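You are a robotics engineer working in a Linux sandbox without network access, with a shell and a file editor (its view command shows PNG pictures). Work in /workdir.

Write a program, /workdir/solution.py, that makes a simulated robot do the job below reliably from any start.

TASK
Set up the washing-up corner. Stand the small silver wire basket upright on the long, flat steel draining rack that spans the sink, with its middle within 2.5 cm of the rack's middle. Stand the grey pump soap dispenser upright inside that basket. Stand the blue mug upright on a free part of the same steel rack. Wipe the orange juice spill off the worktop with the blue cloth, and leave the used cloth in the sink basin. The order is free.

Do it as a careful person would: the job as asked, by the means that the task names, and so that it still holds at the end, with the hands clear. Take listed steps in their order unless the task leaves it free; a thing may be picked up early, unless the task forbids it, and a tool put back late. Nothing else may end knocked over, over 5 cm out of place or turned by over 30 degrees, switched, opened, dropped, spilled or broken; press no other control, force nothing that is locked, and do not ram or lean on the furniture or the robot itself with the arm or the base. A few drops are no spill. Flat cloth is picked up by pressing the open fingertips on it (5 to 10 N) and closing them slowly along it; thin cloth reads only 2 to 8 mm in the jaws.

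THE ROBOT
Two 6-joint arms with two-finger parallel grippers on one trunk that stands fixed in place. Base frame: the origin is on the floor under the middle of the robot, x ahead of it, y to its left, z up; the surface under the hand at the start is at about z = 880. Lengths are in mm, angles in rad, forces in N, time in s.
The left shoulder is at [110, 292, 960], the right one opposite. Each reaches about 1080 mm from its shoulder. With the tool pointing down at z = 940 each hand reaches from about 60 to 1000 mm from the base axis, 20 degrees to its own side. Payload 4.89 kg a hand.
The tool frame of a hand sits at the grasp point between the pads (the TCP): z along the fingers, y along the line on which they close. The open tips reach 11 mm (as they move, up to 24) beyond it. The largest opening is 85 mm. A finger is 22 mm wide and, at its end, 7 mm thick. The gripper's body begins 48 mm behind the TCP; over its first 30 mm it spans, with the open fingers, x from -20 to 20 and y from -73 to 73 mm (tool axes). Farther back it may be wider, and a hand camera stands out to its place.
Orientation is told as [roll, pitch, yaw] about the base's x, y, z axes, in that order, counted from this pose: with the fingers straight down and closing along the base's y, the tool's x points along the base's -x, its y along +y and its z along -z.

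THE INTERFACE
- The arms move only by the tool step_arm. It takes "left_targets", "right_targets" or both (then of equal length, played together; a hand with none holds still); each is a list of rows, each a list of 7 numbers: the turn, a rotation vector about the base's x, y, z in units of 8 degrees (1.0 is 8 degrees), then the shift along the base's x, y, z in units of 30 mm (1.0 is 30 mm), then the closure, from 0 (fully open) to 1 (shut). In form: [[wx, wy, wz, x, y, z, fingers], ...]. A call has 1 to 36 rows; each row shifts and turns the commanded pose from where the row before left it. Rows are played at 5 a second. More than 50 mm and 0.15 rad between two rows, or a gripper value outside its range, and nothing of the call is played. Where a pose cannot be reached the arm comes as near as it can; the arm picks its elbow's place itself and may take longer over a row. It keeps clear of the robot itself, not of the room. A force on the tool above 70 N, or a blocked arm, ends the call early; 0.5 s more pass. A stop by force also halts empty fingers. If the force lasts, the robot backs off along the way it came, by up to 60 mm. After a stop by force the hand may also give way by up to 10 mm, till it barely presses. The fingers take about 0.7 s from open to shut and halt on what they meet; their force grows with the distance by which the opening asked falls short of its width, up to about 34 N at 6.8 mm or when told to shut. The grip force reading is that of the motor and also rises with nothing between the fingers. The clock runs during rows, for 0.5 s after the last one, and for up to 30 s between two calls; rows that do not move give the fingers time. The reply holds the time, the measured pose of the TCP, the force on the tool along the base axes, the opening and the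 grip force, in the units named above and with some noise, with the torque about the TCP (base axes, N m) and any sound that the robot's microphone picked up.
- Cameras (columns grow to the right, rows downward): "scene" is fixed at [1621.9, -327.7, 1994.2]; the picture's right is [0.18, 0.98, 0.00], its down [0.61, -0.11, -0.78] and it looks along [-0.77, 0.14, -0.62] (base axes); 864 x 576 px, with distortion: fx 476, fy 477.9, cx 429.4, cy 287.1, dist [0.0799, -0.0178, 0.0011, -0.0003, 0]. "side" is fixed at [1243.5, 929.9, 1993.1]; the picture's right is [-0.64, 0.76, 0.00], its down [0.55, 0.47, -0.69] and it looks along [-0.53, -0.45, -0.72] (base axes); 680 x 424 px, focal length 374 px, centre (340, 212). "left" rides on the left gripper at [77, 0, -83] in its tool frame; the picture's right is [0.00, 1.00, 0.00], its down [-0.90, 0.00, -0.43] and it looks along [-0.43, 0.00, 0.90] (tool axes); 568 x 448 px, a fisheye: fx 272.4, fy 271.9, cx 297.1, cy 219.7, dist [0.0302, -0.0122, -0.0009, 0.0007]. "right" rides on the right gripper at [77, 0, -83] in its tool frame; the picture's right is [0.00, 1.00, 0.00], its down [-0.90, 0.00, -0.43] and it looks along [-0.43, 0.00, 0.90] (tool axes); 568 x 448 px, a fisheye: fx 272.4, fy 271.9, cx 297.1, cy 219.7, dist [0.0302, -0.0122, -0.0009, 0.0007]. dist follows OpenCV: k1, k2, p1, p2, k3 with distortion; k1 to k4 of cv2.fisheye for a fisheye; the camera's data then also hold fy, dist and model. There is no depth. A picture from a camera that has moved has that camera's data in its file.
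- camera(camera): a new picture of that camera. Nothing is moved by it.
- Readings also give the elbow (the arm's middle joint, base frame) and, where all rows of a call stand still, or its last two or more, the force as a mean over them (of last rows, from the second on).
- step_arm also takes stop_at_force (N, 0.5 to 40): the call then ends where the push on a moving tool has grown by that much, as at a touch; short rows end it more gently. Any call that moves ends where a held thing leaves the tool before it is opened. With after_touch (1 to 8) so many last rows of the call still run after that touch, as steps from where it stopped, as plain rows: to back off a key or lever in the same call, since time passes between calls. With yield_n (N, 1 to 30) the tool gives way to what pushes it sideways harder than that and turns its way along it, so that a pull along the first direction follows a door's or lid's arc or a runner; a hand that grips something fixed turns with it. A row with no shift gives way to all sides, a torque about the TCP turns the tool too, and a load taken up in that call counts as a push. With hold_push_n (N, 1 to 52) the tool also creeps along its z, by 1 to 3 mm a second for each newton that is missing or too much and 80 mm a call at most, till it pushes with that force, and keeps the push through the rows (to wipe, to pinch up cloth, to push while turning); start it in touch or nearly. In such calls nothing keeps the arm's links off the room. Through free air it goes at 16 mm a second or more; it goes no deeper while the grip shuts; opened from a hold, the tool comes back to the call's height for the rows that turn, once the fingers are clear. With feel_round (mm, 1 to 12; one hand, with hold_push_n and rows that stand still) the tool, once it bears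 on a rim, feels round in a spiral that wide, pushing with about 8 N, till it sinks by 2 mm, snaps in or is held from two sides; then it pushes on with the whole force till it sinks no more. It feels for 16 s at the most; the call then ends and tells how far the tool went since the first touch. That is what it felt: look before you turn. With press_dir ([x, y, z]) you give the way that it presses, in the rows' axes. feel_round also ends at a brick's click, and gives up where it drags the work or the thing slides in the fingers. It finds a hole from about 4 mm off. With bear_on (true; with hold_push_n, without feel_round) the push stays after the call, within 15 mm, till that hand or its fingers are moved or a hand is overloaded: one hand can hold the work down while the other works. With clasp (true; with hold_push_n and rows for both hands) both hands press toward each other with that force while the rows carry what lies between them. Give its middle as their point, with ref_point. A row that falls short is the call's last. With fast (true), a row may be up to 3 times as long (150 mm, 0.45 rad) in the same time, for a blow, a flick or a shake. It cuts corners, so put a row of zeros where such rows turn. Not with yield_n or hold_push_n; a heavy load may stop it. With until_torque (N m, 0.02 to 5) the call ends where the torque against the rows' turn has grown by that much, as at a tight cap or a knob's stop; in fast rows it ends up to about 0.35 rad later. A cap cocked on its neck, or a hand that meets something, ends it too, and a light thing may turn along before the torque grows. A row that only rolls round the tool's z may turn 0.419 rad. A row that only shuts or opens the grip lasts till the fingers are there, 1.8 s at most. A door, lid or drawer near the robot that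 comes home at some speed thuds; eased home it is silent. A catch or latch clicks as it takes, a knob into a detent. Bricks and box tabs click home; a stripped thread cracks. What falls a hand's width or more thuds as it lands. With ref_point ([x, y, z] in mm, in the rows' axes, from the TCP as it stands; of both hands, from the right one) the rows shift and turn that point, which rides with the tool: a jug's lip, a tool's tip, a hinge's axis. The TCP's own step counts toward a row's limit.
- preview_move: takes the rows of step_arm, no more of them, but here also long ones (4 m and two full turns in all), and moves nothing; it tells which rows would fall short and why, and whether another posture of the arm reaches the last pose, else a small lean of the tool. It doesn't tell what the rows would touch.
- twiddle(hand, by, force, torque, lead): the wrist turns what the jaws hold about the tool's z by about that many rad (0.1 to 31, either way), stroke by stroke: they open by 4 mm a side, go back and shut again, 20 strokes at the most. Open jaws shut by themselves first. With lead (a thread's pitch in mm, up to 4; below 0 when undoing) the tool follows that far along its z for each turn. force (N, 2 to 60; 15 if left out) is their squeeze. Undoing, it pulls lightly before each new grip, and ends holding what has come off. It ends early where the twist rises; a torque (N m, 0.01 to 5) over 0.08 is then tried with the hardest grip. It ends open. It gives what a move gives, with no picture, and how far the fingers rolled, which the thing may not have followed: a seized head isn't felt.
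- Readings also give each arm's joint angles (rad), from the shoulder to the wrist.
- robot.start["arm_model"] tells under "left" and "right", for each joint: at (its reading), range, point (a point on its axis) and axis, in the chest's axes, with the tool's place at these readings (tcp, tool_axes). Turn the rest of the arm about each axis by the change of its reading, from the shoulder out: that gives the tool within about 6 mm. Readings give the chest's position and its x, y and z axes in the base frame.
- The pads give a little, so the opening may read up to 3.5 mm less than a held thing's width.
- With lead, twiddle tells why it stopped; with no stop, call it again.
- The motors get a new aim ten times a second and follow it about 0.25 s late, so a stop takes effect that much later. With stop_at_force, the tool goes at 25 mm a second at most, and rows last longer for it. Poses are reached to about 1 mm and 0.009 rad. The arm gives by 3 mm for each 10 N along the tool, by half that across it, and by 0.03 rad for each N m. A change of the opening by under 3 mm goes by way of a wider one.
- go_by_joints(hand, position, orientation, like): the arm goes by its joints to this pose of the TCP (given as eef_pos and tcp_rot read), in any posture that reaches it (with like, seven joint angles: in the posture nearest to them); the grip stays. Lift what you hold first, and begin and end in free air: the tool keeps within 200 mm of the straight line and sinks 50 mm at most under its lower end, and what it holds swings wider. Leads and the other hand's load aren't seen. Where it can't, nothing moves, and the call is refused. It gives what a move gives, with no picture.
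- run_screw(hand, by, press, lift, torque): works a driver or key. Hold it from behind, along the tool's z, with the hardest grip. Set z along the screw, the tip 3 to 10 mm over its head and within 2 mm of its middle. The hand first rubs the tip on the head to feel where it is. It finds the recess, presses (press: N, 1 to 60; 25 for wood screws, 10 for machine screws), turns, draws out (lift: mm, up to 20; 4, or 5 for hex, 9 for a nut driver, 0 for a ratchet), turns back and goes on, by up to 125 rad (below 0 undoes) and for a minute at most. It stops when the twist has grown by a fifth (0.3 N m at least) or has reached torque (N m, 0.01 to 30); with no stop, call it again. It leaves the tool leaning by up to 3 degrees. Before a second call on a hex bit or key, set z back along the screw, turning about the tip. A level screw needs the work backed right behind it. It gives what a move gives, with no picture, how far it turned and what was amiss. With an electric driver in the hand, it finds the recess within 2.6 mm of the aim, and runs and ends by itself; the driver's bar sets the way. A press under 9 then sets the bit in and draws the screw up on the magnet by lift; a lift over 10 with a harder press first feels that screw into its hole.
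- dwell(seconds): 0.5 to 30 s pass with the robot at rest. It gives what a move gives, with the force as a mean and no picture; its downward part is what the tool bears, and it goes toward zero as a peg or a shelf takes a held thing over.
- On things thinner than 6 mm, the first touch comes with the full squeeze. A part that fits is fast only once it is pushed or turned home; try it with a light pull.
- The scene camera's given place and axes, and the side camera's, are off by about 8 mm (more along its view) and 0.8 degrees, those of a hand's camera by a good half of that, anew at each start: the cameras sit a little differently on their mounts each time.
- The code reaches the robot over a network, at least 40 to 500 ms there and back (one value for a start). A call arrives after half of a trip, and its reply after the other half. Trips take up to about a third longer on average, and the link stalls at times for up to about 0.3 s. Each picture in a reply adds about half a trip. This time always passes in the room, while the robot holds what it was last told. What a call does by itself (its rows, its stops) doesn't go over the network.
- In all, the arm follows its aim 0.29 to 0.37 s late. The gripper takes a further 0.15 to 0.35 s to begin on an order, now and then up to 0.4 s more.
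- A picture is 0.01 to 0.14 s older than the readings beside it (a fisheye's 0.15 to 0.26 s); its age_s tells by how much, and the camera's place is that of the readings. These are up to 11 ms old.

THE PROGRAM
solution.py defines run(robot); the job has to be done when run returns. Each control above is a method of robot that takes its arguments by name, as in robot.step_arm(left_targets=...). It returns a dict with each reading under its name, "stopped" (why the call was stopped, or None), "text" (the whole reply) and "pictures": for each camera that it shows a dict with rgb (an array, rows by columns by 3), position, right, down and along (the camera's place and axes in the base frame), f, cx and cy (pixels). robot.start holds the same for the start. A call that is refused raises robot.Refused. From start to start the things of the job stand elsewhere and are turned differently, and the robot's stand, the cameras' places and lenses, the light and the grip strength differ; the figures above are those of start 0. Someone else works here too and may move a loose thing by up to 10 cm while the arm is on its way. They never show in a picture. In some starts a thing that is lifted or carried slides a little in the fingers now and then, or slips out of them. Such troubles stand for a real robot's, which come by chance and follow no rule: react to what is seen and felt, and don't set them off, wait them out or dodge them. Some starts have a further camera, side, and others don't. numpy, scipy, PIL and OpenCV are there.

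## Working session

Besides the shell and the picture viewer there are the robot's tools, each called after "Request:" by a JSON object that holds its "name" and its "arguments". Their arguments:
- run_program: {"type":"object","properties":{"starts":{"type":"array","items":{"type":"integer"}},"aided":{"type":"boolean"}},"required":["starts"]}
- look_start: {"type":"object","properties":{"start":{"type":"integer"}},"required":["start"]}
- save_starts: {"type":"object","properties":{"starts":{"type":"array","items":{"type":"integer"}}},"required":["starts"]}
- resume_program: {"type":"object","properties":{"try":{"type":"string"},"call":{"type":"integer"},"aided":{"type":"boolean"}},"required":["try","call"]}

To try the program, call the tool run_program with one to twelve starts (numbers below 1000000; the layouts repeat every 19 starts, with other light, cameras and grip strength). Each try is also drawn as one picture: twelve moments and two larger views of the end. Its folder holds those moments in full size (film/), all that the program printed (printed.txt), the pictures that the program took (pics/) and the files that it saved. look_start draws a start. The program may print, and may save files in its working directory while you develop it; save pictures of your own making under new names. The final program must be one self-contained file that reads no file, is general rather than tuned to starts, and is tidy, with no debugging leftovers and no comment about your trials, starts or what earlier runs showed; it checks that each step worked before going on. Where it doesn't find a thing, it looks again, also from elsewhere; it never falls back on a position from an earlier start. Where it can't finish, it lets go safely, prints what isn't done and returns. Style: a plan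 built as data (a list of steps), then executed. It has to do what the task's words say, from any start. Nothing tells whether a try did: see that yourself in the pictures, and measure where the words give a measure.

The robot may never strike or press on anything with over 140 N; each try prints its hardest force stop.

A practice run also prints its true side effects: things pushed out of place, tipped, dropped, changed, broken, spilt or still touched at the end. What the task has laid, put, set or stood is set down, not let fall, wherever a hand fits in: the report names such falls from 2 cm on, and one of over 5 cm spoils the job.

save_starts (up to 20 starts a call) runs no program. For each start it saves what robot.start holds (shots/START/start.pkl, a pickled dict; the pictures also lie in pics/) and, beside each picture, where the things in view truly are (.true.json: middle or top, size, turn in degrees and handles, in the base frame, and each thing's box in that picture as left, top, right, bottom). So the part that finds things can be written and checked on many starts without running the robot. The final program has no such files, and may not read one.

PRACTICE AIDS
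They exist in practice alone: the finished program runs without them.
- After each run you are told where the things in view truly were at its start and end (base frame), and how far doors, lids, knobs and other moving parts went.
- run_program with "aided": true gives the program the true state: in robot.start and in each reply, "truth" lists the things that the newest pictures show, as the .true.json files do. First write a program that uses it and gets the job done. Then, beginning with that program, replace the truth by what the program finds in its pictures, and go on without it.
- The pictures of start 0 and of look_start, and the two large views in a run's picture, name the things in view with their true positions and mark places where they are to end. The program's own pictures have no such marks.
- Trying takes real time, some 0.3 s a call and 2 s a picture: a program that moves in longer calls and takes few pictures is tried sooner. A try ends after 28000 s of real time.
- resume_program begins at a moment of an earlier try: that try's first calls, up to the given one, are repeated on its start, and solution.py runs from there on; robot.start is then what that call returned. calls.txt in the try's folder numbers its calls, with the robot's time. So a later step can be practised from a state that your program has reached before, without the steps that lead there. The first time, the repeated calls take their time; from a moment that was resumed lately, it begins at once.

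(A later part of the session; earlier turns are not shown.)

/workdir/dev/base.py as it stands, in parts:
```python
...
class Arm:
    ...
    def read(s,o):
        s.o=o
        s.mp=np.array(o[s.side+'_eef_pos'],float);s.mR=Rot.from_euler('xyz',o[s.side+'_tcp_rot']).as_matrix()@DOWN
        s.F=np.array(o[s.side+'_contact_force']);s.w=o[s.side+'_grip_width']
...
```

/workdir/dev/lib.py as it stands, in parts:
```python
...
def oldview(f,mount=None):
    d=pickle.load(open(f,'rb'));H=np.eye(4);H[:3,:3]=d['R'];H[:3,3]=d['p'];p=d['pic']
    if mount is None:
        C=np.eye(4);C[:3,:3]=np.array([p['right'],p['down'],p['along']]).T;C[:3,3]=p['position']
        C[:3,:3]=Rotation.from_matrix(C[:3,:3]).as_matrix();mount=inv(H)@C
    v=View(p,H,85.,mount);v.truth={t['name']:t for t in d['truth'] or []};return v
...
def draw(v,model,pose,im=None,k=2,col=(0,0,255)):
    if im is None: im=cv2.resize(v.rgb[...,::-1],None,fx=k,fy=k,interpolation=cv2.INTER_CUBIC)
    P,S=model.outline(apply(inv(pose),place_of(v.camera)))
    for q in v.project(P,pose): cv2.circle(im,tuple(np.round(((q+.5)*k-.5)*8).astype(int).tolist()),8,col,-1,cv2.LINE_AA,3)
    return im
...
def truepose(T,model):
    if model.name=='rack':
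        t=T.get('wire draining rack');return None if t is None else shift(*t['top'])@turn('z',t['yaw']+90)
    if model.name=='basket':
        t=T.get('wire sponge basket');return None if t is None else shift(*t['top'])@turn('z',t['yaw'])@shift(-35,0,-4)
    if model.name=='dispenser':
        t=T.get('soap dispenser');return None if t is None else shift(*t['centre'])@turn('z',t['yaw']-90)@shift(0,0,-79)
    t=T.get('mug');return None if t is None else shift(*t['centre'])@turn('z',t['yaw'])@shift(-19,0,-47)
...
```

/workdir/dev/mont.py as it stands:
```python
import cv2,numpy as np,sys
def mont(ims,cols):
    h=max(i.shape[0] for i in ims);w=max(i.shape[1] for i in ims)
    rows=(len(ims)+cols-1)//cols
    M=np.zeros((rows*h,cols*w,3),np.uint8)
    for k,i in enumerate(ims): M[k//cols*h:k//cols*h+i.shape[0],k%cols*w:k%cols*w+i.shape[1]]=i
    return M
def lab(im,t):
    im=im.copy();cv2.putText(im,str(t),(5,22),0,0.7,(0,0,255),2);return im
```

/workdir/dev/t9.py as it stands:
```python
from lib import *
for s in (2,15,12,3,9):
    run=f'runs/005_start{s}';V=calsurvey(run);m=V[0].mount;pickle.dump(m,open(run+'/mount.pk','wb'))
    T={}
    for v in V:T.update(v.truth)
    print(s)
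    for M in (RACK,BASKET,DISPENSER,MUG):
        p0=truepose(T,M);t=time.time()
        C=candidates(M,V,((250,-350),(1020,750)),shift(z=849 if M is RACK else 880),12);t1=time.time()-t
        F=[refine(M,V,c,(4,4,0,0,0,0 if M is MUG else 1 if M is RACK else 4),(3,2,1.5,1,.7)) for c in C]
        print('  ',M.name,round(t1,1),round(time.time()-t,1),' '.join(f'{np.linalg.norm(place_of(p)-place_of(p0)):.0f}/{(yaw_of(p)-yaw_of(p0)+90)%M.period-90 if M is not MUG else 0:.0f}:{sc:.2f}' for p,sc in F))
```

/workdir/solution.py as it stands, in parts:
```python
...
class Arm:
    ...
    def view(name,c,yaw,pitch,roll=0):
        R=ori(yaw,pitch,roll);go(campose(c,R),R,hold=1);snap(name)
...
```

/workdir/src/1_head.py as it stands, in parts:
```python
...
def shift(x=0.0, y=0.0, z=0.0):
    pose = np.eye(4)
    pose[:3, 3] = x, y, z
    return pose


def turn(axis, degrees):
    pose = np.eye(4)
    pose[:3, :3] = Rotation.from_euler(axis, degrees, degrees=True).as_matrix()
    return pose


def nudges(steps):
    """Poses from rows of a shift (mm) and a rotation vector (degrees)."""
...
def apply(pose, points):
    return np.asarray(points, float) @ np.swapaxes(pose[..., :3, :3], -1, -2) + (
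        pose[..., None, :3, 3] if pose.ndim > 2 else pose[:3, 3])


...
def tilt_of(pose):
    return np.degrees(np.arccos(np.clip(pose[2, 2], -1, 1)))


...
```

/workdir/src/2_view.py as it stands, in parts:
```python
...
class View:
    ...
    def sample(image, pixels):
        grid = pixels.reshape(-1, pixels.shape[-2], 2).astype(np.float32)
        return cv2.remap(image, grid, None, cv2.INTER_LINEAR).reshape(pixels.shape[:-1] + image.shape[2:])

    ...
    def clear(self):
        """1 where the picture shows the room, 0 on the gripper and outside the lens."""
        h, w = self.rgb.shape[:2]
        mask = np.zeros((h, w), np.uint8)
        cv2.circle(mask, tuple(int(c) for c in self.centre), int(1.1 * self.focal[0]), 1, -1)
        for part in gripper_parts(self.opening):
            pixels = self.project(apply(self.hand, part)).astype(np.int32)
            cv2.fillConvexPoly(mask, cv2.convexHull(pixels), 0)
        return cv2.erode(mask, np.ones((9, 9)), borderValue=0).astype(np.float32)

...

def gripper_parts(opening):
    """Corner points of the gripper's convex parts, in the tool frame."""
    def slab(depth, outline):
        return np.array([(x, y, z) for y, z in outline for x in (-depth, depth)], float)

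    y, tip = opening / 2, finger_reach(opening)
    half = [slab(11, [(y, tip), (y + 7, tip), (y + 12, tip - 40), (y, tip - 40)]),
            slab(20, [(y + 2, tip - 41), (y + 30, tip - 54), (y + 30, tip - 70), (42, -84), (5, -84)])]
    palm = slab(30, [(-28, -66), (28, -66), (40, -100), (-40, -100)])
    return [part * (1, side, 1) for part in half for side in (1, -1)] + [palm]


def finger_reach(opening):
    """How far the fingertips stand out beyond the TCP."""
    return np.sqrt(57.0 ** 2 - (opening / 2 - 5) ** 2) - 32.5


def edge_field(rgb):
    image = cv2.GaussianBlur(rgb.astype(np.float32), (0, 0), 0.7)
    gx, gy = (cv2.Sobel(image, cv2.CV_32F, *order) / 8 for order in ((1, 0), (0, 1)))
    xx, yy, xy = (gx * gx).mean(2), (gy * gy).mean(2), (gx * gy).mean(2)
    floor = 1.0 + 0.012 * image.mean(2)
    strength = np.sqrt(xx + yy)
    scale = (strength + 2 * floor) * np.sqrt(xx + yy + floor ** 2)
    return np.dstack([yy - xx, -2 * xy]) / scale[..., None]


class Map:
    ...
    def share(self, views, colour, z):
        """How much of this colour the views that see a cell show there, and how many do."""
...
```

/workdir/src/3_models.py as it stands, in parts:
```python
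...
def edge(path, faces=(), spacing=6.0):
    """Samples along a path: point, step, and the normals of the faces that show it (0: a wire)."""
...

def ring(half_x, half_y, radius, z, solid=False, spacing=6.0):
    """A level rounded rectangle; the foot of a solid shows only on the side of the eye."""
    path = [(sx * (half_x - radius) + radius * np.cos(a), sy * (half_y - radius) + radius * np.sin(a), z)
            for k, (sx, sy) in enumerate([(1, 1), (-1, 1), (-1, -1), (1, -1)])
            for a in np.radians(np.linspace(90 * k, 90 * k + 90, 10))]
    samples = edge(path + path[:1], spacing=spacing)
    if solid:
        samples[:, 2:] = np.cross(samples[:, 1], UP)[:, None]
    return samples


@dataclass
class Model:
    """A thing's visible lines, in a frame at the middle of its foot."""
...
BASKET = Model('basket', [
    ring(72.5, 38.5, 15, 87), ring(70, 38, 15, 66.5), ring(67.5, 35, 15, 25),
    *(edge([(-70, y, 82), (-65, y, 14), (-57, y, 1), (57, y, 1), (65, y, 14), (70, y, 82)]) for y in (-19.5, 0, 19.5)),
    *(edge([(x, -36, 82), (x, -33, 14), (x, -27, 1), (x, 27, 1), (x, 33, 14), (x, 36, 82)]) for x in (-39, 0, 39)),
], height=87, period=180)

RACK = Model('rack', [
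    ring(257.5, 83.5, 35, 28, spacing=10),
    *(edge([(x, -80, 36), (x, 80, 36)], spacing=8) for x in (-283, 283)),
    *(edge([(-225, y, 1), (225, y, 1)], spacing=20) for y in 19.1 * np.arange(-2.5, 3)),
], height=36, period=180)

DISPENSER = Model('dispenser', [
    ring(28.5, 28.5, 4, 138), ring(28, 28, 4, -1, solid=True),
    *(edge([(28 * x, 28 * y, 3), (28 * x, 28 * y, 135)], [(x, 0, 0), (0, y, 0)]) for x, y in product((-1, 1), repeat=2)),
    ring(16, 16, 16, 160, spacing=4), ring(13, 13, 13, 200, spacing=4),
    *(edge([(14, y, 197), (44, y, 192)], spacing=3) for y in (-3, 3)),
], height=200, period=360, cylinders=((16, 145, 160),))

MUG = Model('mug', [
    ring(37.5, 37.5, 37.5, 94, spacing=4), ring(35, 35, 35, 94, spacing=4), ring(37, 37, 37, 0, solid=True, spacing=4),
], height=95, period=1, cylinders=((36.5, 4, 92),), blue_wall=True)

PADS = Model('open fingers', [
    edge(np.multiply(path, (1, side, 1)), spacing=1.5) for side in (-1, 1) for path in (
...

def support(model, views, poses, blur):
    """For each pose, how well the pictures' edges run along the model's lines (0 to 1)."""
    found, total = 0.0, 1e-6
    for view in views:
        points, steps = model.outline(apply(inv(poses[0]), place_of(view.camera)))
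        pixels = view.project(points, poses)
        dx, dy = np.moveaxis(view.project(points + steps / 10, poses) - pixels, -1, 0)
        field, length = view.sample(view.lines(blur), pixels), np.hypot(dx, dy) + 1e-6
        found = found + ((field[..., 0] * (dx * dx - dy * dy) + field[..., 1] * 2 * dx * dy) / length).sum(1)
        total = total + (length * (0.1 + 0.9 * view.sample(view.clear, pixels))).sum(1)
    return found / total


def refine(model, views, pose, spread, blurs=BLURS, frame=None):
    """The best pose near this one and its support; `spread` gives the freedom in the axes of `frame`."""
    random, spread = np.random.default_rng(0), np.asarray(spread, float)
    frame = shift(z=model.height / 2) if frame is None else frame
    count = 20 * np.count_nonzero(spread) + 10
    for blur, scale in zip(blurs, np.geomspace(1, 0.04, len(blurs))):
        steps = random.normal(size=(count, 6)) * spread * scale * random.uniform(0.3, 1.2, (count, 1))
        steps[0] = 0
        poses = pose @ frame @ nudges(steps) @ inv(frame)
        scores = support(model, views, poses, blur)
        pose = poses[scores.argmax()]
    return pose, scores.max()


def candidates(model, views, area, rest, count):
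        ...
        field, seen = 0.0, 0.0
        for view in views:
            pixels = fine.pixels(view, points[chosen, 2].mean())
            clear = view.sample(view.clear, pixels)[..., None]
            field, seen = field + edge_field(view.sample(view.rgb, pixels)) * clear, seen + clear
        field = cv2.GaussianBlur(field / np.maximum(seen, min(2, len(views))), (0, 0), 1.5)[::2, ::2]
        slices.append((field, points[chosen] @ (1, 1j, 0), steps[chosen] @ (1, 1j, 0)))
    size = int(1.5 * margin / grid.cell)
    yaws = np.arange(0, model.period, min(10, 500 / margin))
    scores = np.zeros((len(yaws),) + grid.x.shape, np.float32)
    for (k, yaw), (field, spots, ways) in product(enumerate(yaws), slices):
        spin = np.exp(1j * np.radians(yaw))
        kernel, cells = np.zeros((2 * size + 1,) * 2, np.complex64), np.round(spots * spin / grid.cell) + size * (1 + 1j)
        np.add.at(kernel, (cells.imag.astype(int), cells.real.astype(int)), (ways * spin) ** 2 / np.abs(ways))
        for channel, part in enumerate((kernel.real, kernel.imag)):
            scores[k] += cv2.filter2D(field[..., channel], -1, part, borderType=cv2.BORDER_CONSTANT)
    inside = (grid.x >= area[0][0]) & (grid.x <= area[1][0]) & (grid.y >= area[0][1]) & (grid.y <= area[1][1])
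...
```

```bash
cd /workdir && python - <<'E'
s=open('src/2_view.py').read()
a=s.index("def gripper_parts");b=s.index("def edge_field")
s=s[:a]+'''def gripper_parts(opening):
    """Corner points of the gripper's convex parts, in the tool frame."""
    def slab(depth, outline):
        return np.array([(x, y, z) for y, z in outline for x in (-depth, depth)], float)

    y, tip = opening / 2, finger_reach(opening)
    half = [slab(10, [(y, tip), (y + 8.5, tip), (y + 14, tip - 20), (y + 14, tip - 40), (y, tip - 40)]),
            slab(19.5, [(y + 3, tip - 43), (y + 13, tip - 41), (y + 32, tip - 54), (y + 33, tip - 70),
                        (42, -90), (5, -84)])]
    palm = slab(32, [(-29, -63), (29, -63), (40, -100), (-40, -100)])
    return [part * (1, side, 1) for part in half for side in (1, -1)] + [palm]


def finger_reach(opening):
    """How far the fingertips stand out beyond the TCP."""
    return np.sqrt(57.0 ** 2 - (opening / 2 - 5) ** 2) - 33.4


'''+s[b:]
s=s.replace("np.ones((9, 9)), borderValue=0","np.ones((7, 7)), borderValue=0")
open('src/2_view.py','w').write(s)
m=open('src/3_models.py').read()
a=m.index("RACK = Model");b=m.index("DISPENSER = Model")
m=m[:a]+'''RACK = Model('rack', [
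    ring(257.5, 83.5, 35, 28, spacing=10),
    *(edge([(x, -half, z), (x, half, z)], spacing=10)
      for end, half, z in [(283, 80, 36), (257.5, 48, 28)] * 2 for x in (-end, end)),
    *(edge([(-150, y, 1), (150, y, 1)], spacing=20) for y in 19.1 * np.arange(-2.5, 3)),
], height=36, period=180)

'''+m[b:]
m=m.replace("min(10, 500 / margin)","min(10, 800 / margin)")
open('src/3_models.py','w').write(m)
E
cat >> dev/lib.py <<'E'
OPEN=dict(b0=38,b1=38,b2=5.6,b3=5.6,b4=5.6,d2=60,d3=58,d4=58,d5=58,m3=78,m4=78,m5=78)
def get(s,n):
    run=f'/workdir/runs/005_start{s}';f=f'{run}/{n}.pkl'
    if not os.path.exists(f):return None
    v=oldview(f,pickle.load(open(run+'/mount.pk','rb')));v.opening=OPEN.get(n,85);return v
E
cat > dev/t10.py <<'E'
from lib import *
ims=[]
for s in (9,):
  for n in 'v1 b1 b2 b4 d1 d3 d4 m2 m4'.split():
    v=get(s,n);im=v.rgb.copy();im[v.clear<.5,0]=130;ims.append(lab(im[...,::-1].copy(),n))
cv2.imwrite('v/a.png',mont(ims,3))
E
python dev/t10.py; python dev/t9.py | grep rack
```

```text
   rack 4.7 6.4 1/-0:0.38 22/0:0.31 27/-0:0.32 35/-0:0.24 730/-1:0.29 737/-3:0.26 717/-2:0.25 742/-7:0.25 729/1:0.24 40/-0:0.24 754/-8:0.24 91/-0:0.25
   rack 4.5 6.1 0/0:0.30 22/-0:0.25 34/-0:0.20 27/0:0.21 36/-6:0.18 51/-5:0.17 731/-2:0.22 120/13:0.14 70/-4:0.15 724/-2:0.20 740/-4:0.19 795/-4:0.19
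   rack 4.9 6.6 1/0:0.34 22/0:0.29 28/0:0.27 37/-1:0.23 729/-2:0.28 730/-9:0.24 725/1:0.24 729/1:0.23 740/-4:0.24 27/-5:0.18 734/-1:0.24 61/-0:0.22
   rack 4.4 6.0 1/0:0.33 24/0:0.29 781/-2:0.24 750/-3:0.27 735/-2:0.26 716/1:0.26 35/-0:0.22 767/-10:0.25 725/1:0.24 721/-2:0.23 819/-1:0.26 52/-1:0.20
   rack 4.8 6.5 0/0:0.33 15/-0:0.27 34/-0:0.23 30/0:0.24 52/-5:0.19 729/-3:0.22 39/-0:0.19 120/14:0.15 67/-5:0.16 762/-3:0.20 62/0:0.18 176/-0:0.14
```

View /workdir/v/a.png

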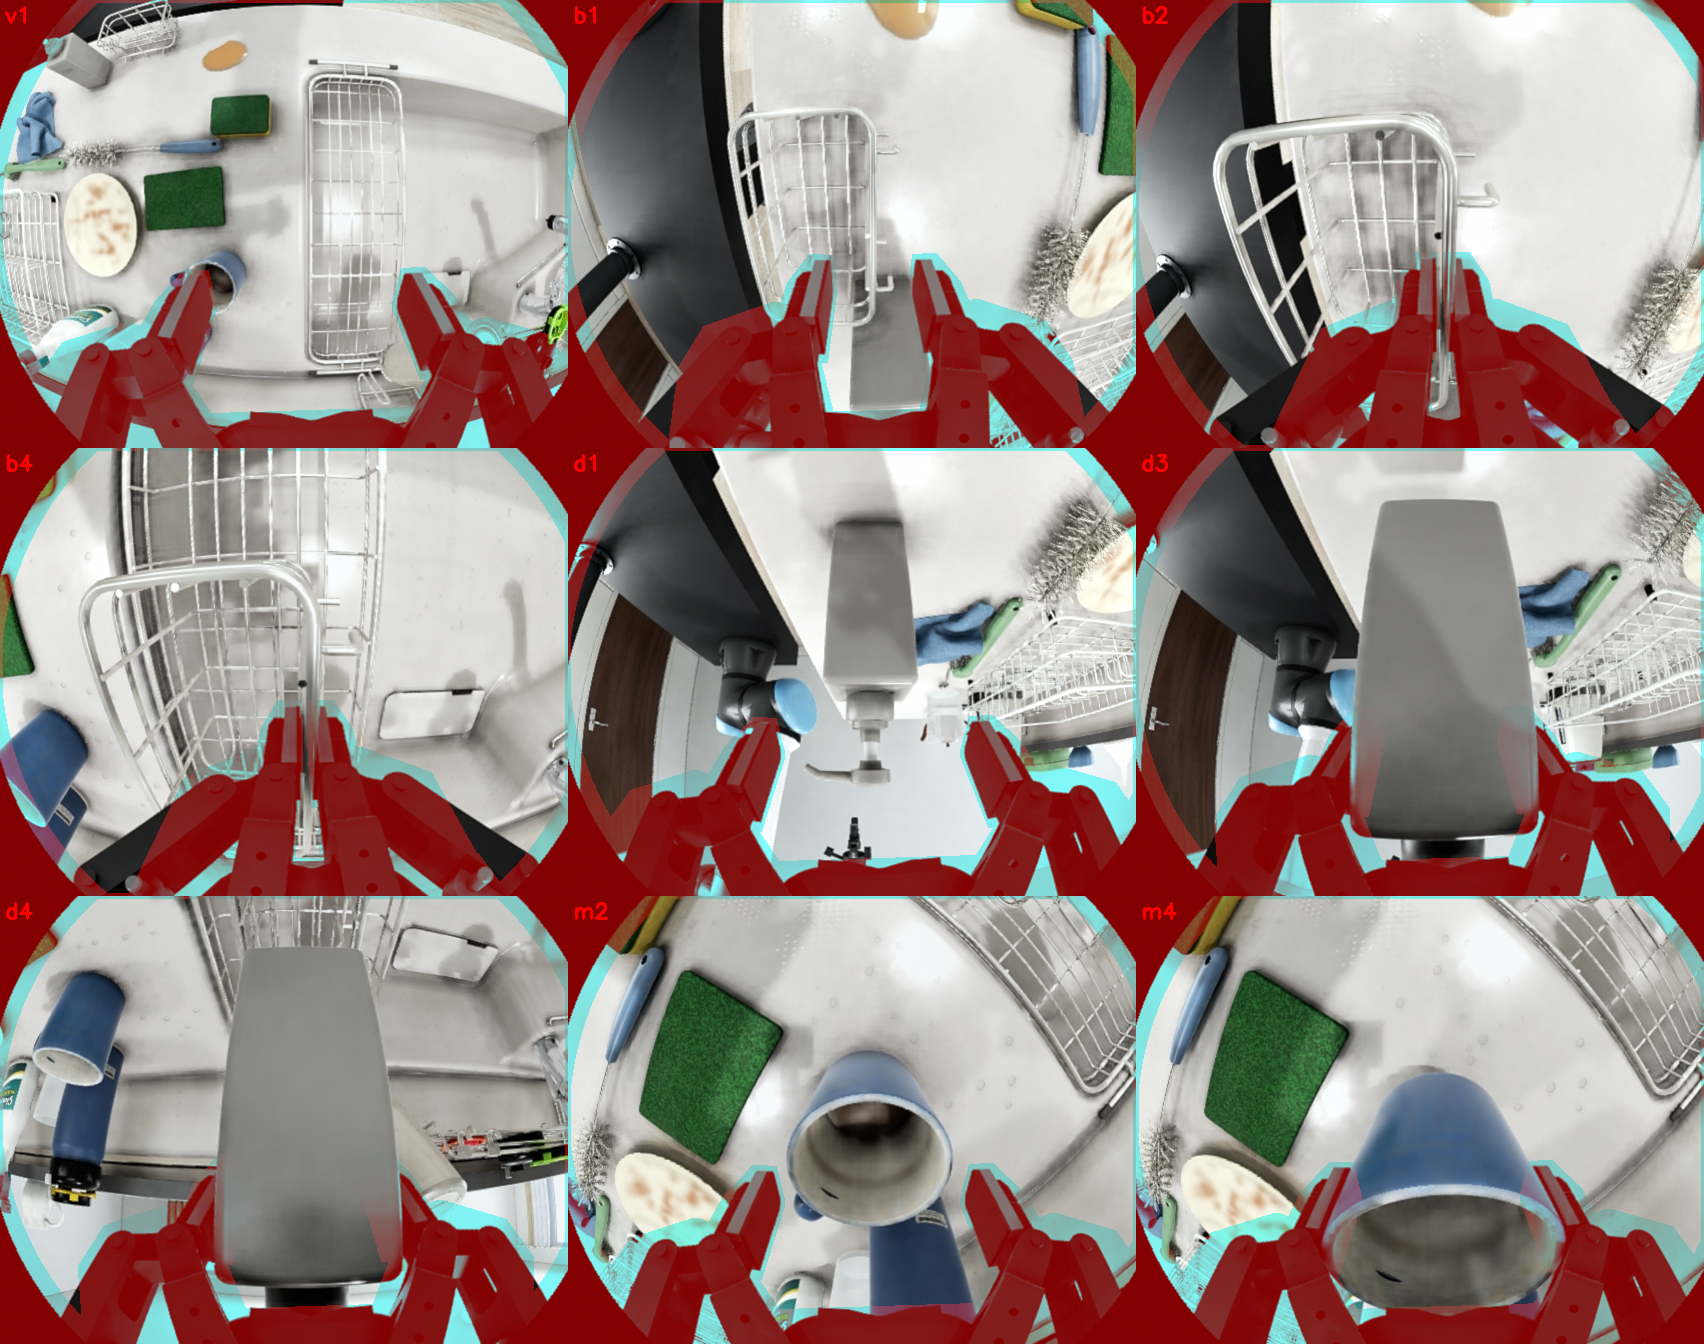

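```bash
cd /workdir && python - <<'E'
s=open('src/2_view.py').read()
s=s.replace('''(y + 32, tip - 54), (y + 33, tip - 70),
                        (42, -90), (5, -84)])]''','''(y + 32, tip - 54), (y + 33, tip - 70),
                        (60, -62), (42, -90), (5, -84)])]''')
open('src/2_view.py','w').write(s)
m=open('src/3_models.py').read()
m+='''

def fit_in_hand(model, view, expected):
    """Pose and support of a thing that may have slid along the pads or swung between them."""
    between_pads = inv(expected) @ view.hand
    steps = np.random.default_rng(0).normal(size=(1500, 6)) * (13, 0, 16, 0, 11, 0)
    poses = view.hand @ nudges(steps) @ inv(between_pads)
    starts = [expected, *poses[np.argsort(-support(model, [view], poses, 5))[:6]]]
    fits = [refine(model, [view], pose, (4, 1.5, 4, 1, 3, 1), frame=between_pads) for pose in starts]
    return max(fits, key=lambda fit: fit[1] * (1 - 0.002 * sum(gap(fit[0], expected))))
'''
open('src/3_models.py','w').write(m)
E
cat > dev/t11.py <<'E'
from lib import *
ims=[]
NM=dict(basket='wire sponge basket',dispenser='soap dispenser',mug='mug')
for s in (2,15,12,3,9):
  for M,ref,names in ((BASKET,'b2','b2 b3 b4'),(DISPENSER,'d2','d2 d3 d4 d5'),(MUG,'m3','m3 m4 m5')):
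    r=get(s,ref)
    if r is None:continue
    grip=inv(r.hand)@truepose(r.truth,M)
    for n in names.split():
        v=get(s,n)
        if v is None:continue
        t=time.time();e=v.hand@grip;p,sc=fit_in_hand(M,v,e);T=v.truth.get(NM[M.name])
        if M is BASKET: est=apply(p,[35,0,4]);tr=T['top']
        elif M is DISPENSER: est=apply(p,[0,0,79]);tr=T['centre']
        else: est=apply(p,[19,0,47]);tr=T['centre']
        print(s,n,f'{sc:.2f} err',est-tr,'tilt',round(tilt_of(p),1),T.get('tilt'),'slid',np.array(gap(p,e)),round(time.time()-t,1))
        if n in('b4','d3','m5') or (s==15 and n=='d4'):ims.append(lab(draw(v,M,p,k=1),f'{s} {n}'))
cv2.imwrite('v/a.png',cv2.resize(mont(ims,4),None,fx=.85,fy=.85))
E
python dev/t11.py
```

```text
2 b2 0.52 err [-1.3  0.7 -0.8] tilt 2.5 None slid [1.2 2.5] 0.8
2 b3 0.52 err [-0.6  0.5 -0.3] tilt 1.2 None slid [0.8 1.2] 0.8
2 b4 0.45 err [-1.7 -2.  -4.5] tilt 1.7 None slid [7.8 1.2] 0.8
2 d2 0.51 err [-0.1  2.4 11.9] tilt 1.9 0 slid [12.  2.] 0.4
2 d3 0.30 err [-2.1  0.3 63.5] tilt 3.5 1 slid [10.7  4. ] 0.4
2 d4 0.21 err [10.6  0.7 63.1] tilt 4.7 1 slid [18.2  5.1] 0.4
2 d5 0.21 err [10.7  0.7 63.4] tilt 4.9 1 slid [17.9  5.1] 0.4
15 b2 0.50 err [-0.2  1.2 -1.9] tilt 2.7 None slid [1.9 2.7] 0.8
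15 b3 0.45 err [-0.5  1.3 -0.7] tilt 3.2 None slid [7.1 3.3] 0.8
15 b4 0.38 err [-0.4 -1.1 -1.8] tilt 0.9 None slid [9.8 1.3] 0.8
15 d2 0.51 err [ 0.2 -0.6  1. ] tilt 1.6 0 slid [1.9 1.6] 0.4
15 d3 0.45 err [  0.  -11.   51.6] tilt 12.8 13 slid [50.3 13.1] 0.4
15 d4 0.41 err [18.8  0.3 55.8] tilt 18.5 19 slid [58.8 19. ] 0.4
15 d5 0.32 err [26.9  0.1 54.3] tilt 26.4 29 slid [72.1 26.6] 0.4
12 b2 0.51 err [0.5 0.9 0.8] tilt 1.5 None slid [1.7 1.5] 0.8
12 b3 0.47 err [-2.3  2.8 -2.8] tilt 3.1 None slid [2.4 3.4] 0.8
12 b4 0.41 err [-0.8 -2.4 -3.5] tilt 1.6 None slid [3.9 1.3] 0.8
12 d2 0.50 err [-0.3  2.3 11.1] tilt 3.2 0 slid [11.4  3.2] 0.4
12 d3 0.50 err [0.1 0.8 2.1] tilt 1.7 1 slid [2.8 1.4] 0.4
12 d4 0.45 err [-0.6  0.1  2.5] tilt 1.1 1 slid [1.2 0.5] 0.4
12 d5 0.46 err [-1.4  0.2  8.4] tilt 2.0 1 slid [7.3 2.2] 0.4
12 m3 0.45 err [-2.9  1.   4.3] tilt 2.4 0 slid [5.5 2.5] 0.4
12 m4 0.46 err [-2.7 -0.1  3.7] tilt 2.7 0 slid [5.2 2.4] 0.4
12 m5 0.51 err [-5.2 -1.7 10.8] tilt 4.3 1 slid [13.1  3.5] 0.4
3 b2 0.51 err [-0.   0.5  0.8] tilt 1.1 None slid [1.5 1.1] 0.7
3 b3 0.49 err [-1.6  0.4 -0.9] tilt 3.2 None slid [1.1 2.1] 0.7
3 b4 0.43 err [-1.1 -1.6 -1.2] tilt 2.8 None slid [1.5 2. ] 0.7
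3 d2 0.51 err [-0.3  1.3  3.2] tilt 4.1 0 slid [5.6 4.1] 0.4
3 d3 0.52 err [0.  0.7 2.4] tilt 0.8 0 slid [2.3 1.4] 0.4
3 d4 0.48 err [-0.8 -0.5  2.4] tilt 1.1 0 slid [2.7 1.3] 0.4
3 d5 0.44 err [-0.5  0.8  2.4] tilt 0.7 0 slid [2.4 1.2] 0.4
3 m3 0.47 err [-5.3 -0.6  8.5] tilt 2.4 0 slid [9.9 2.7] 0.4
3 m4 0.50 err [-6.  -0.2 11.8] tilt 4.1 1 slid [12.5  3.5] 0.4
3 m5 0.52 err [-5.8  0.2 10.3] tilt 3.6 0 slid [11.7  3.5] 0.4
9 b2 0.47 err [-0.4  2.1 -0.3] tilt 1.4 None slid [2.2 1.5] 0.7
9 b3 0.41 err [-0.5  2.5 -0.7] tilt 2.3 None slid [3.  1.7] 0.7
9 b4 0.37 err [-0.3 -0.8 -3.4] tilt 1.7 None slid [3.5 1.1] 0.7
9 d2 0.50 err [-0.7  0.5  0.5] tilt 0.5 0 slid [1.6 1.5] 0.4
9 d3 0.51 err [-0.7 -0.1  1.9] tilt 0.8 0 slid [2.2 1. ] 0.4
9 d4 0.42 err [-0.6 -0.1  1.9] tilt 1.2 0 slid [2.3 1. ] 0.4
9 d5 0.46 err [-0.4 -0.2  2. ] tilt 0.9 0 slid [2.1 1. ] 0.4
9 m3 0.55 err [-3.5  2.5 11.2] tilt 3.6 0 slid [10.5  3.7] 0.4
9 m4 0.57 err [-2.7  2.3 10.4] tilt 3.7 1 slid [9.3 3.6] 0.4
9 m5 0.55 err [-3.4  1.8 12.2] tilt 3.8 0 slid [10.6  4. ] 0.4
```

View /workdir/v/a.png

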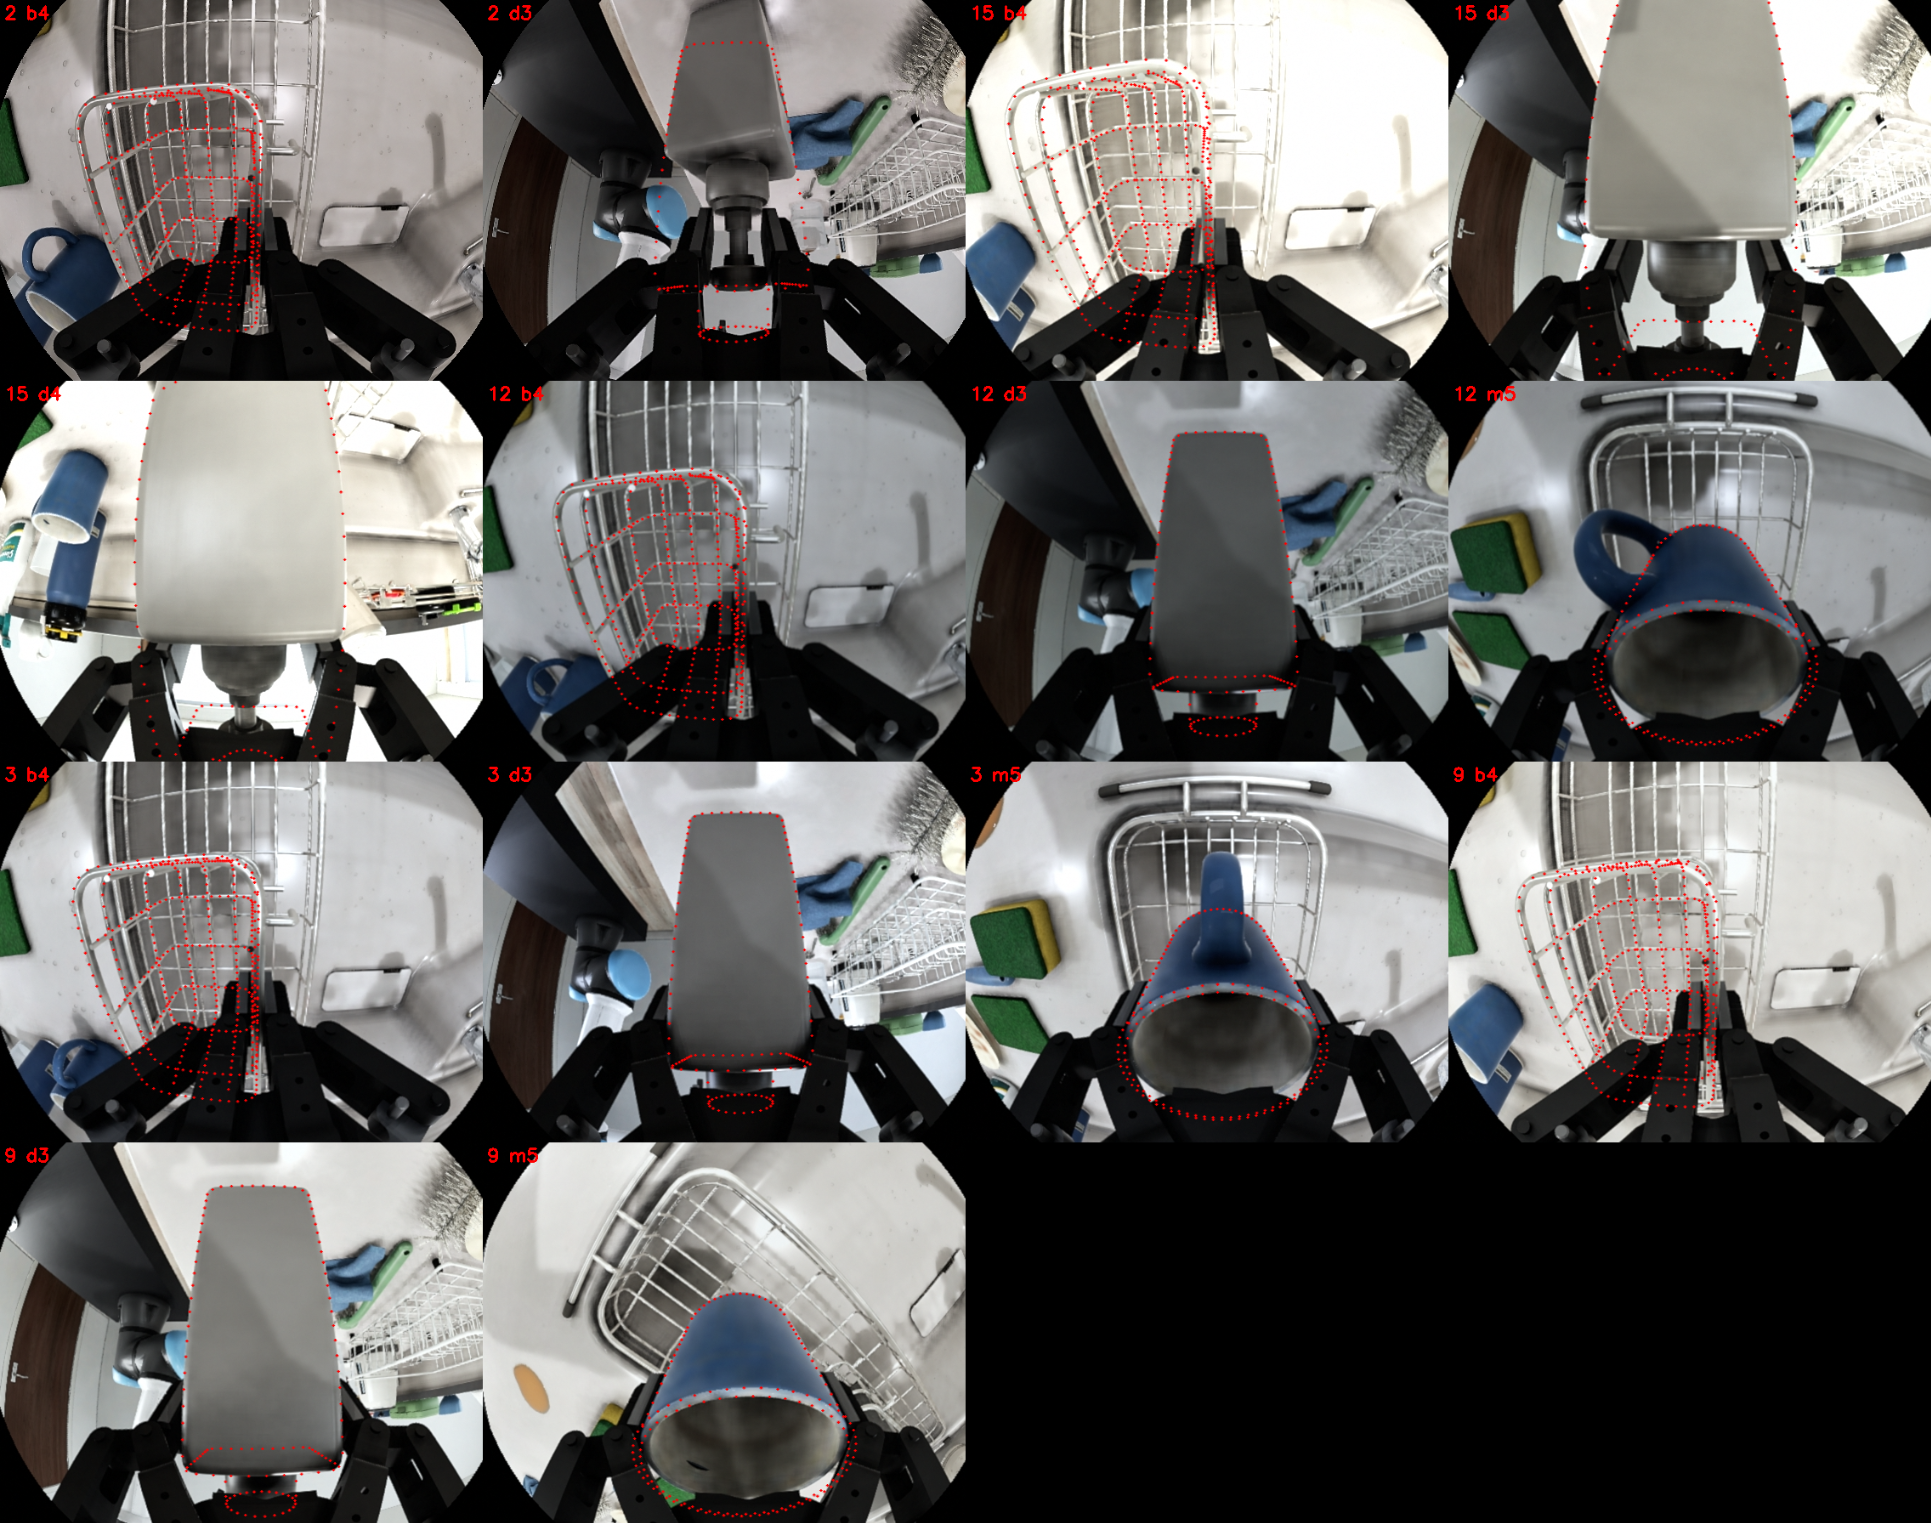

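```bash
cd /workdir && python - <<'E'
m=open('src/3_models.py').read()
a=m.index("def ring(");b=m.index("@dataclass")
m=m[:a]+'''def ring(half_x, half_y, radius, z, face=0, spacing=6.0):
    """A level rounded rectangle: a wire (face 0), or the border of a top (1) or bottom (-1) face."""
    path = [(sx * (half_x - radius) + radius * np.cos(a), sy * (half_y - radius) + radius * np.sin(a), z)
            for k, (sx, sy) in enumerate([(1, 1), (-1, 1), (-1, -1), (1, -1)])
            for a in np.radians(np.linspace(90 * k, 90 * k + 90, 10))]
    samples = edge(path + path[:1], spacing=spacing)
    samples[:, 2], samples[:, 3] = abs(face) * np.cross(samples[:, 1], UP), face * UP
    return samples


def circle(radius, z, face):
    return ring(radius, radius, radius, z, face, spacing=4.0)


'''+m[b:]
a=m.index("DISPENSER = Model");b=m.index("PADS = Model")
m=m[:a]+'''DISPENSER = Model('dispenser', [
    ring(29, 29, 4, 138.5, 1), ring(28.5, 28.5, 4, 0, -1), circle(16, 161, 1), circle(13, 200, 1),
    *(edge([(28.3 * x, 28.3 * y, 3), (28.3 * x, 28.3 * y, 135)], [(x, 0, 0), (0, y, 0)])
      for x, y in product((-1, 1), repeat=2)),
    *(edge([(14, y, 197), (44, y, 192)], spacing=3) for y in (-3, 3)),
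], height=200, period=360, cylinders=((16, 143, 160),))

MUG = Model('mug', [
    circle(39, 94, 1), circle(35.5, 94.5, 1), circle(38, 0, -1),
], height=95, period=1, cylinders=((38.5, 4, 92),), blue_wall=True)

'''+m[b:]
m=m.replace("def support(model, views, poses, blur):","def support(model, views, poses, blur, hidden=0.1):")
m=m.replace("(0.1 + 0.9 * view.sample(view.clear, pixels))","np.maximum(view.sample(view.clear, pixels), hidden)")
m=m.replace("blurs=BLURS, frame=None):","blurs=BLURS, frame=None, hidden=0.1):").replace("scores = support(model, views, poses, blur)","scores = support(model, views, poses, blur, hidden)")
a=m.index("def fit_in_hand")
m=m[:a]+'''def fit_in_hand(model, view, expected):
    """Pose and support of a thing that may have slid along the pads or swung between them."""
    between_pads, play = inv(expected) @ view.hand, 1.0 * (model is BASKET)
    steps = np.random.default_rng(0).normal(size=(1500, 6)) * (16, 0, 20, 0, 12, 0)
    poses = view.hand @ nudges(steps) @ inv(between_pads)
    poses[0] = expected
    starts = [expected, *poses[np.argsort(-support(model, [view], poses, 5, hidden=0.6))[:6]]]
    fits = [refine(model, [view], pose, (4, play, 4, play, 3, play), frame=between_pads, hidden=0.6) for pose in starts]
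    return max(fits, key=lambda fit: fit[1] * (1 - 0.002 * sum(gap(fit[0], expected))))
'''
open('src/3_models.py','w').write(m)
E
sed -i 's/    grip=inv(r.hand)@truepose(r.truth,M)/    grip=inv(r.hand)@truepose(r.truth,M)\n    if M is not BASKET: grip[1,3]=0/' dev/t11.py
python dev/t11.py | grep -v ' b[23]'
cat > dev/t12.py <<'E'
from lib import *
D=[]
for s in (2,15,12,3,9):
    for n in 'v2 v3 v4 b0 b1 b2 b5 b6'.split():
        v=get(s,n);P=truepose(v.truth,BASKET)
        if P is not None:D.append((v,P))
xs=np.arange(-70,71,2);zs=np.arange(0,92,3)
M=Model('h',[edge([(0,40,0),(0,50,0)],spacing=2)],0,360)
for side in (0,180):
  G=np.array([turn('z',side)@shift(x,0,z) for z in zs for x in xs])
  S=np.mean([support(M,[v],P@G,.8,1) for v,P in D],0).reshape(len(zs),-1)
  pk=np.argwhere((S==ndimage.maximum_filter(S,3))&(S>.08))
  print(side,[(int(xs[j]),int(zs[i]),round(float(S[i,j]),2)) for i,j in pk])
ims=[]
for s in (2,15,12,3,9):
    V=[get(s,f'v{k}') for k in range(6)];g=Map((200,-400),(1100,800),4.)
    b,n=g.share(V,'blue',892);o,_=g.share(V,'orange',881);h,nh=g.share(V,'blue',1030)
    ims.append((np.dstack([b*(n>1.5),h*(nh>1.5),o*(n>1.5)])*255).astype(np.uint8))
cv2.imwrite('v/a.png',cv2.resize(mont(ims,5),None,fx=1.6,fy=1.6))
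E
python dev/t12.py; ls runs/005_start2; cat runs/005_start2/*.txt | grep -i -E 'side eff|fell|drop' | head
```

```text
2 b4 0.38 err [-1.5 -2.  -4.3] tilt 1.8 None slid [7.7 1.2] 0.8
2 d2 0.32 err [-1.1  0.4  0.9] tilt 1.6 0 slid [2.8 1.6] 0.3
2 d3 0.15 err [ 1.8  9.4 58.4] tilt 6.9 1 slid [20.9  6.6] 0.3
2 d4 0.16 err [-16.1   1.4  23.1] tilt 11.0 1 slid [53.9 10.7] 0.3
2 d5 0.16 err [-14.4   1.8  23.1] tilt 10.8 1 slid [53.5 10.7] 0.4
15 b4 0.32 err [-0.5 -1.9 -2.5] tilt 1.0 None slid [10.2  1.6] 0.9
15 d2 0.41 err [ 0.4 -1.4  0.4] tilt 2.1 0 slid [1.5 2.1] 0.3
15 d3 0.28 err [-0.6 -4.8 18.5] tilt 11.6 13 slid [54.3 11.8] 0.3
15 d4 0.22 err [18.  -0.1 50.7] tilt 19.3 19 slid [58.3 19.6] 0.3
15 d5 0.19 err [22.5  0.7 40.7] tilt 30.5 29 slid [75.1 30.7] 0.3
12 b4 0.34 err [-0.5 -1.8 -2.8] tilt 2.2 None slid [3.2 1.8] 0.9
12 d2 0.37 err [ 0.1 -1.3  1.7] tilt 1.7 0 slid [4.  1.7] 0.3
12 d3 0.44 err [ 0.7 -1.6  1.9] tilt 0.8 1 slid [1.9 1. ] 0.3
12 d4 0.35 err [0.9 0.6 1.7] tilt 0.8 1 slid [2.4 0. ] 0.3
12 d5 0.36 err [0.2 0.3 1.4] tilt 0.8 1 slid [2.9 0.8] 0.3
12 m3 0.30 err [-0.2 -0.2 -0.6] tilt 0.5 0 slid [0.5 0.5] 0.3
12 m4 0.31 err [ 0.4 -0.9 -1.4] tilt 1.2 0 slid [1.1 0.8] 0.4
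12 m5 0.33 err [ 1.  -0.8 -1.6] tilt 1.5 1 slid [0.9 0.6] 0.3
3 b4 0.36 err [-1.6 -1.1 -1.5] tilt 3.0 None slid [1.5 2.2] 0.8
3 d2 0.39 err [-0.5 -0.6  0.7] tilt 1.6 0 slid [1.7 1.6] 0.3
3 d3 0.44 err [ 0.1 -0.5  1.8] tilt 0.3 0 slid [1.4 0.3] 0.3
3 d4 0.40 err [ 0.7 -0.5  1.7] tilt 0.2 0 slid [1.8 0.2] 0.3
3 d5 0.35 err [0.9 0.3 1.9] tilt 0.3 0 slid [1.6 0.5] 0.3
3 m3 0.30 err [ 0.8  0.5 -3.2] tilt 0.1 0 slid [3.3 0.1] 0.3
3 m4 0.31 err [ 0.2  0.4 -0.3] tilt 1.2 1 slid [1.3 0.5] 0.3
3 m5 0.33 err [-0.2  0.4 -1.2] tilt 0.7 0 slid [1.4 0.5] 0.3
9 b4 0.32 err [-0.5 -0.8 -3.4] tilt 1.8 None slid [3.5 1.1] 0.7
9 d2 0.41 err [-0.2 -1.6  0.3] tilt 2.0 0 slid [1.1 2. ] 0.3
9 d3 0.42 err [-0.5 -1.3 -1. ] tilt 1.4 0 slid [3.5 1.4] 0.3
9 d4 0.36 err [ 0.7  0.1 -1.7] tilt 1.8 0 slid [4.4 1.6] 0.3
9 d5 0.37 err [ 1.1 -0.3  1.4] tilt 0.5 0 slid [1.5 0.3] 0.3
9 m3 0.35 err [ 0.7 -0.8  1.3] tilt 1.1 0 slid [2.2 1.1] 0.3
9 m4 0.37 err [ 1.5 -1.9 -1. ] tilt 0.9 1 slid [3.4 0.6] 0.3
9 m5 0.38 err [ 1.1 -1.5  2.1] tilt 1.2 0 slid [2.6 1.3] 0.3
0 [(38, 24, 0.15), (-50, 30, 0.26), (-50, 69, 0.1), (-50, 87, 0.26), (38, 87, 0.26)]
180 [(68, 15, 0.16), (68, 27, 0.18)]
b0.pkl
b1.pkl
b2.pkl
b3.pkl
b4.pkl
b5.pkl
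b6.pkl
calls.txt
d0.pkl
d1.pkl
d2.pkl
d3.pkl
d4.pkl
d5.pkl
film
film.png
mount.pk
pics
printed.txt
solution.py
v0.pkl
v1.pkl
v2.pkl
v3.pkl
v4.pkl
v5.pkl
```

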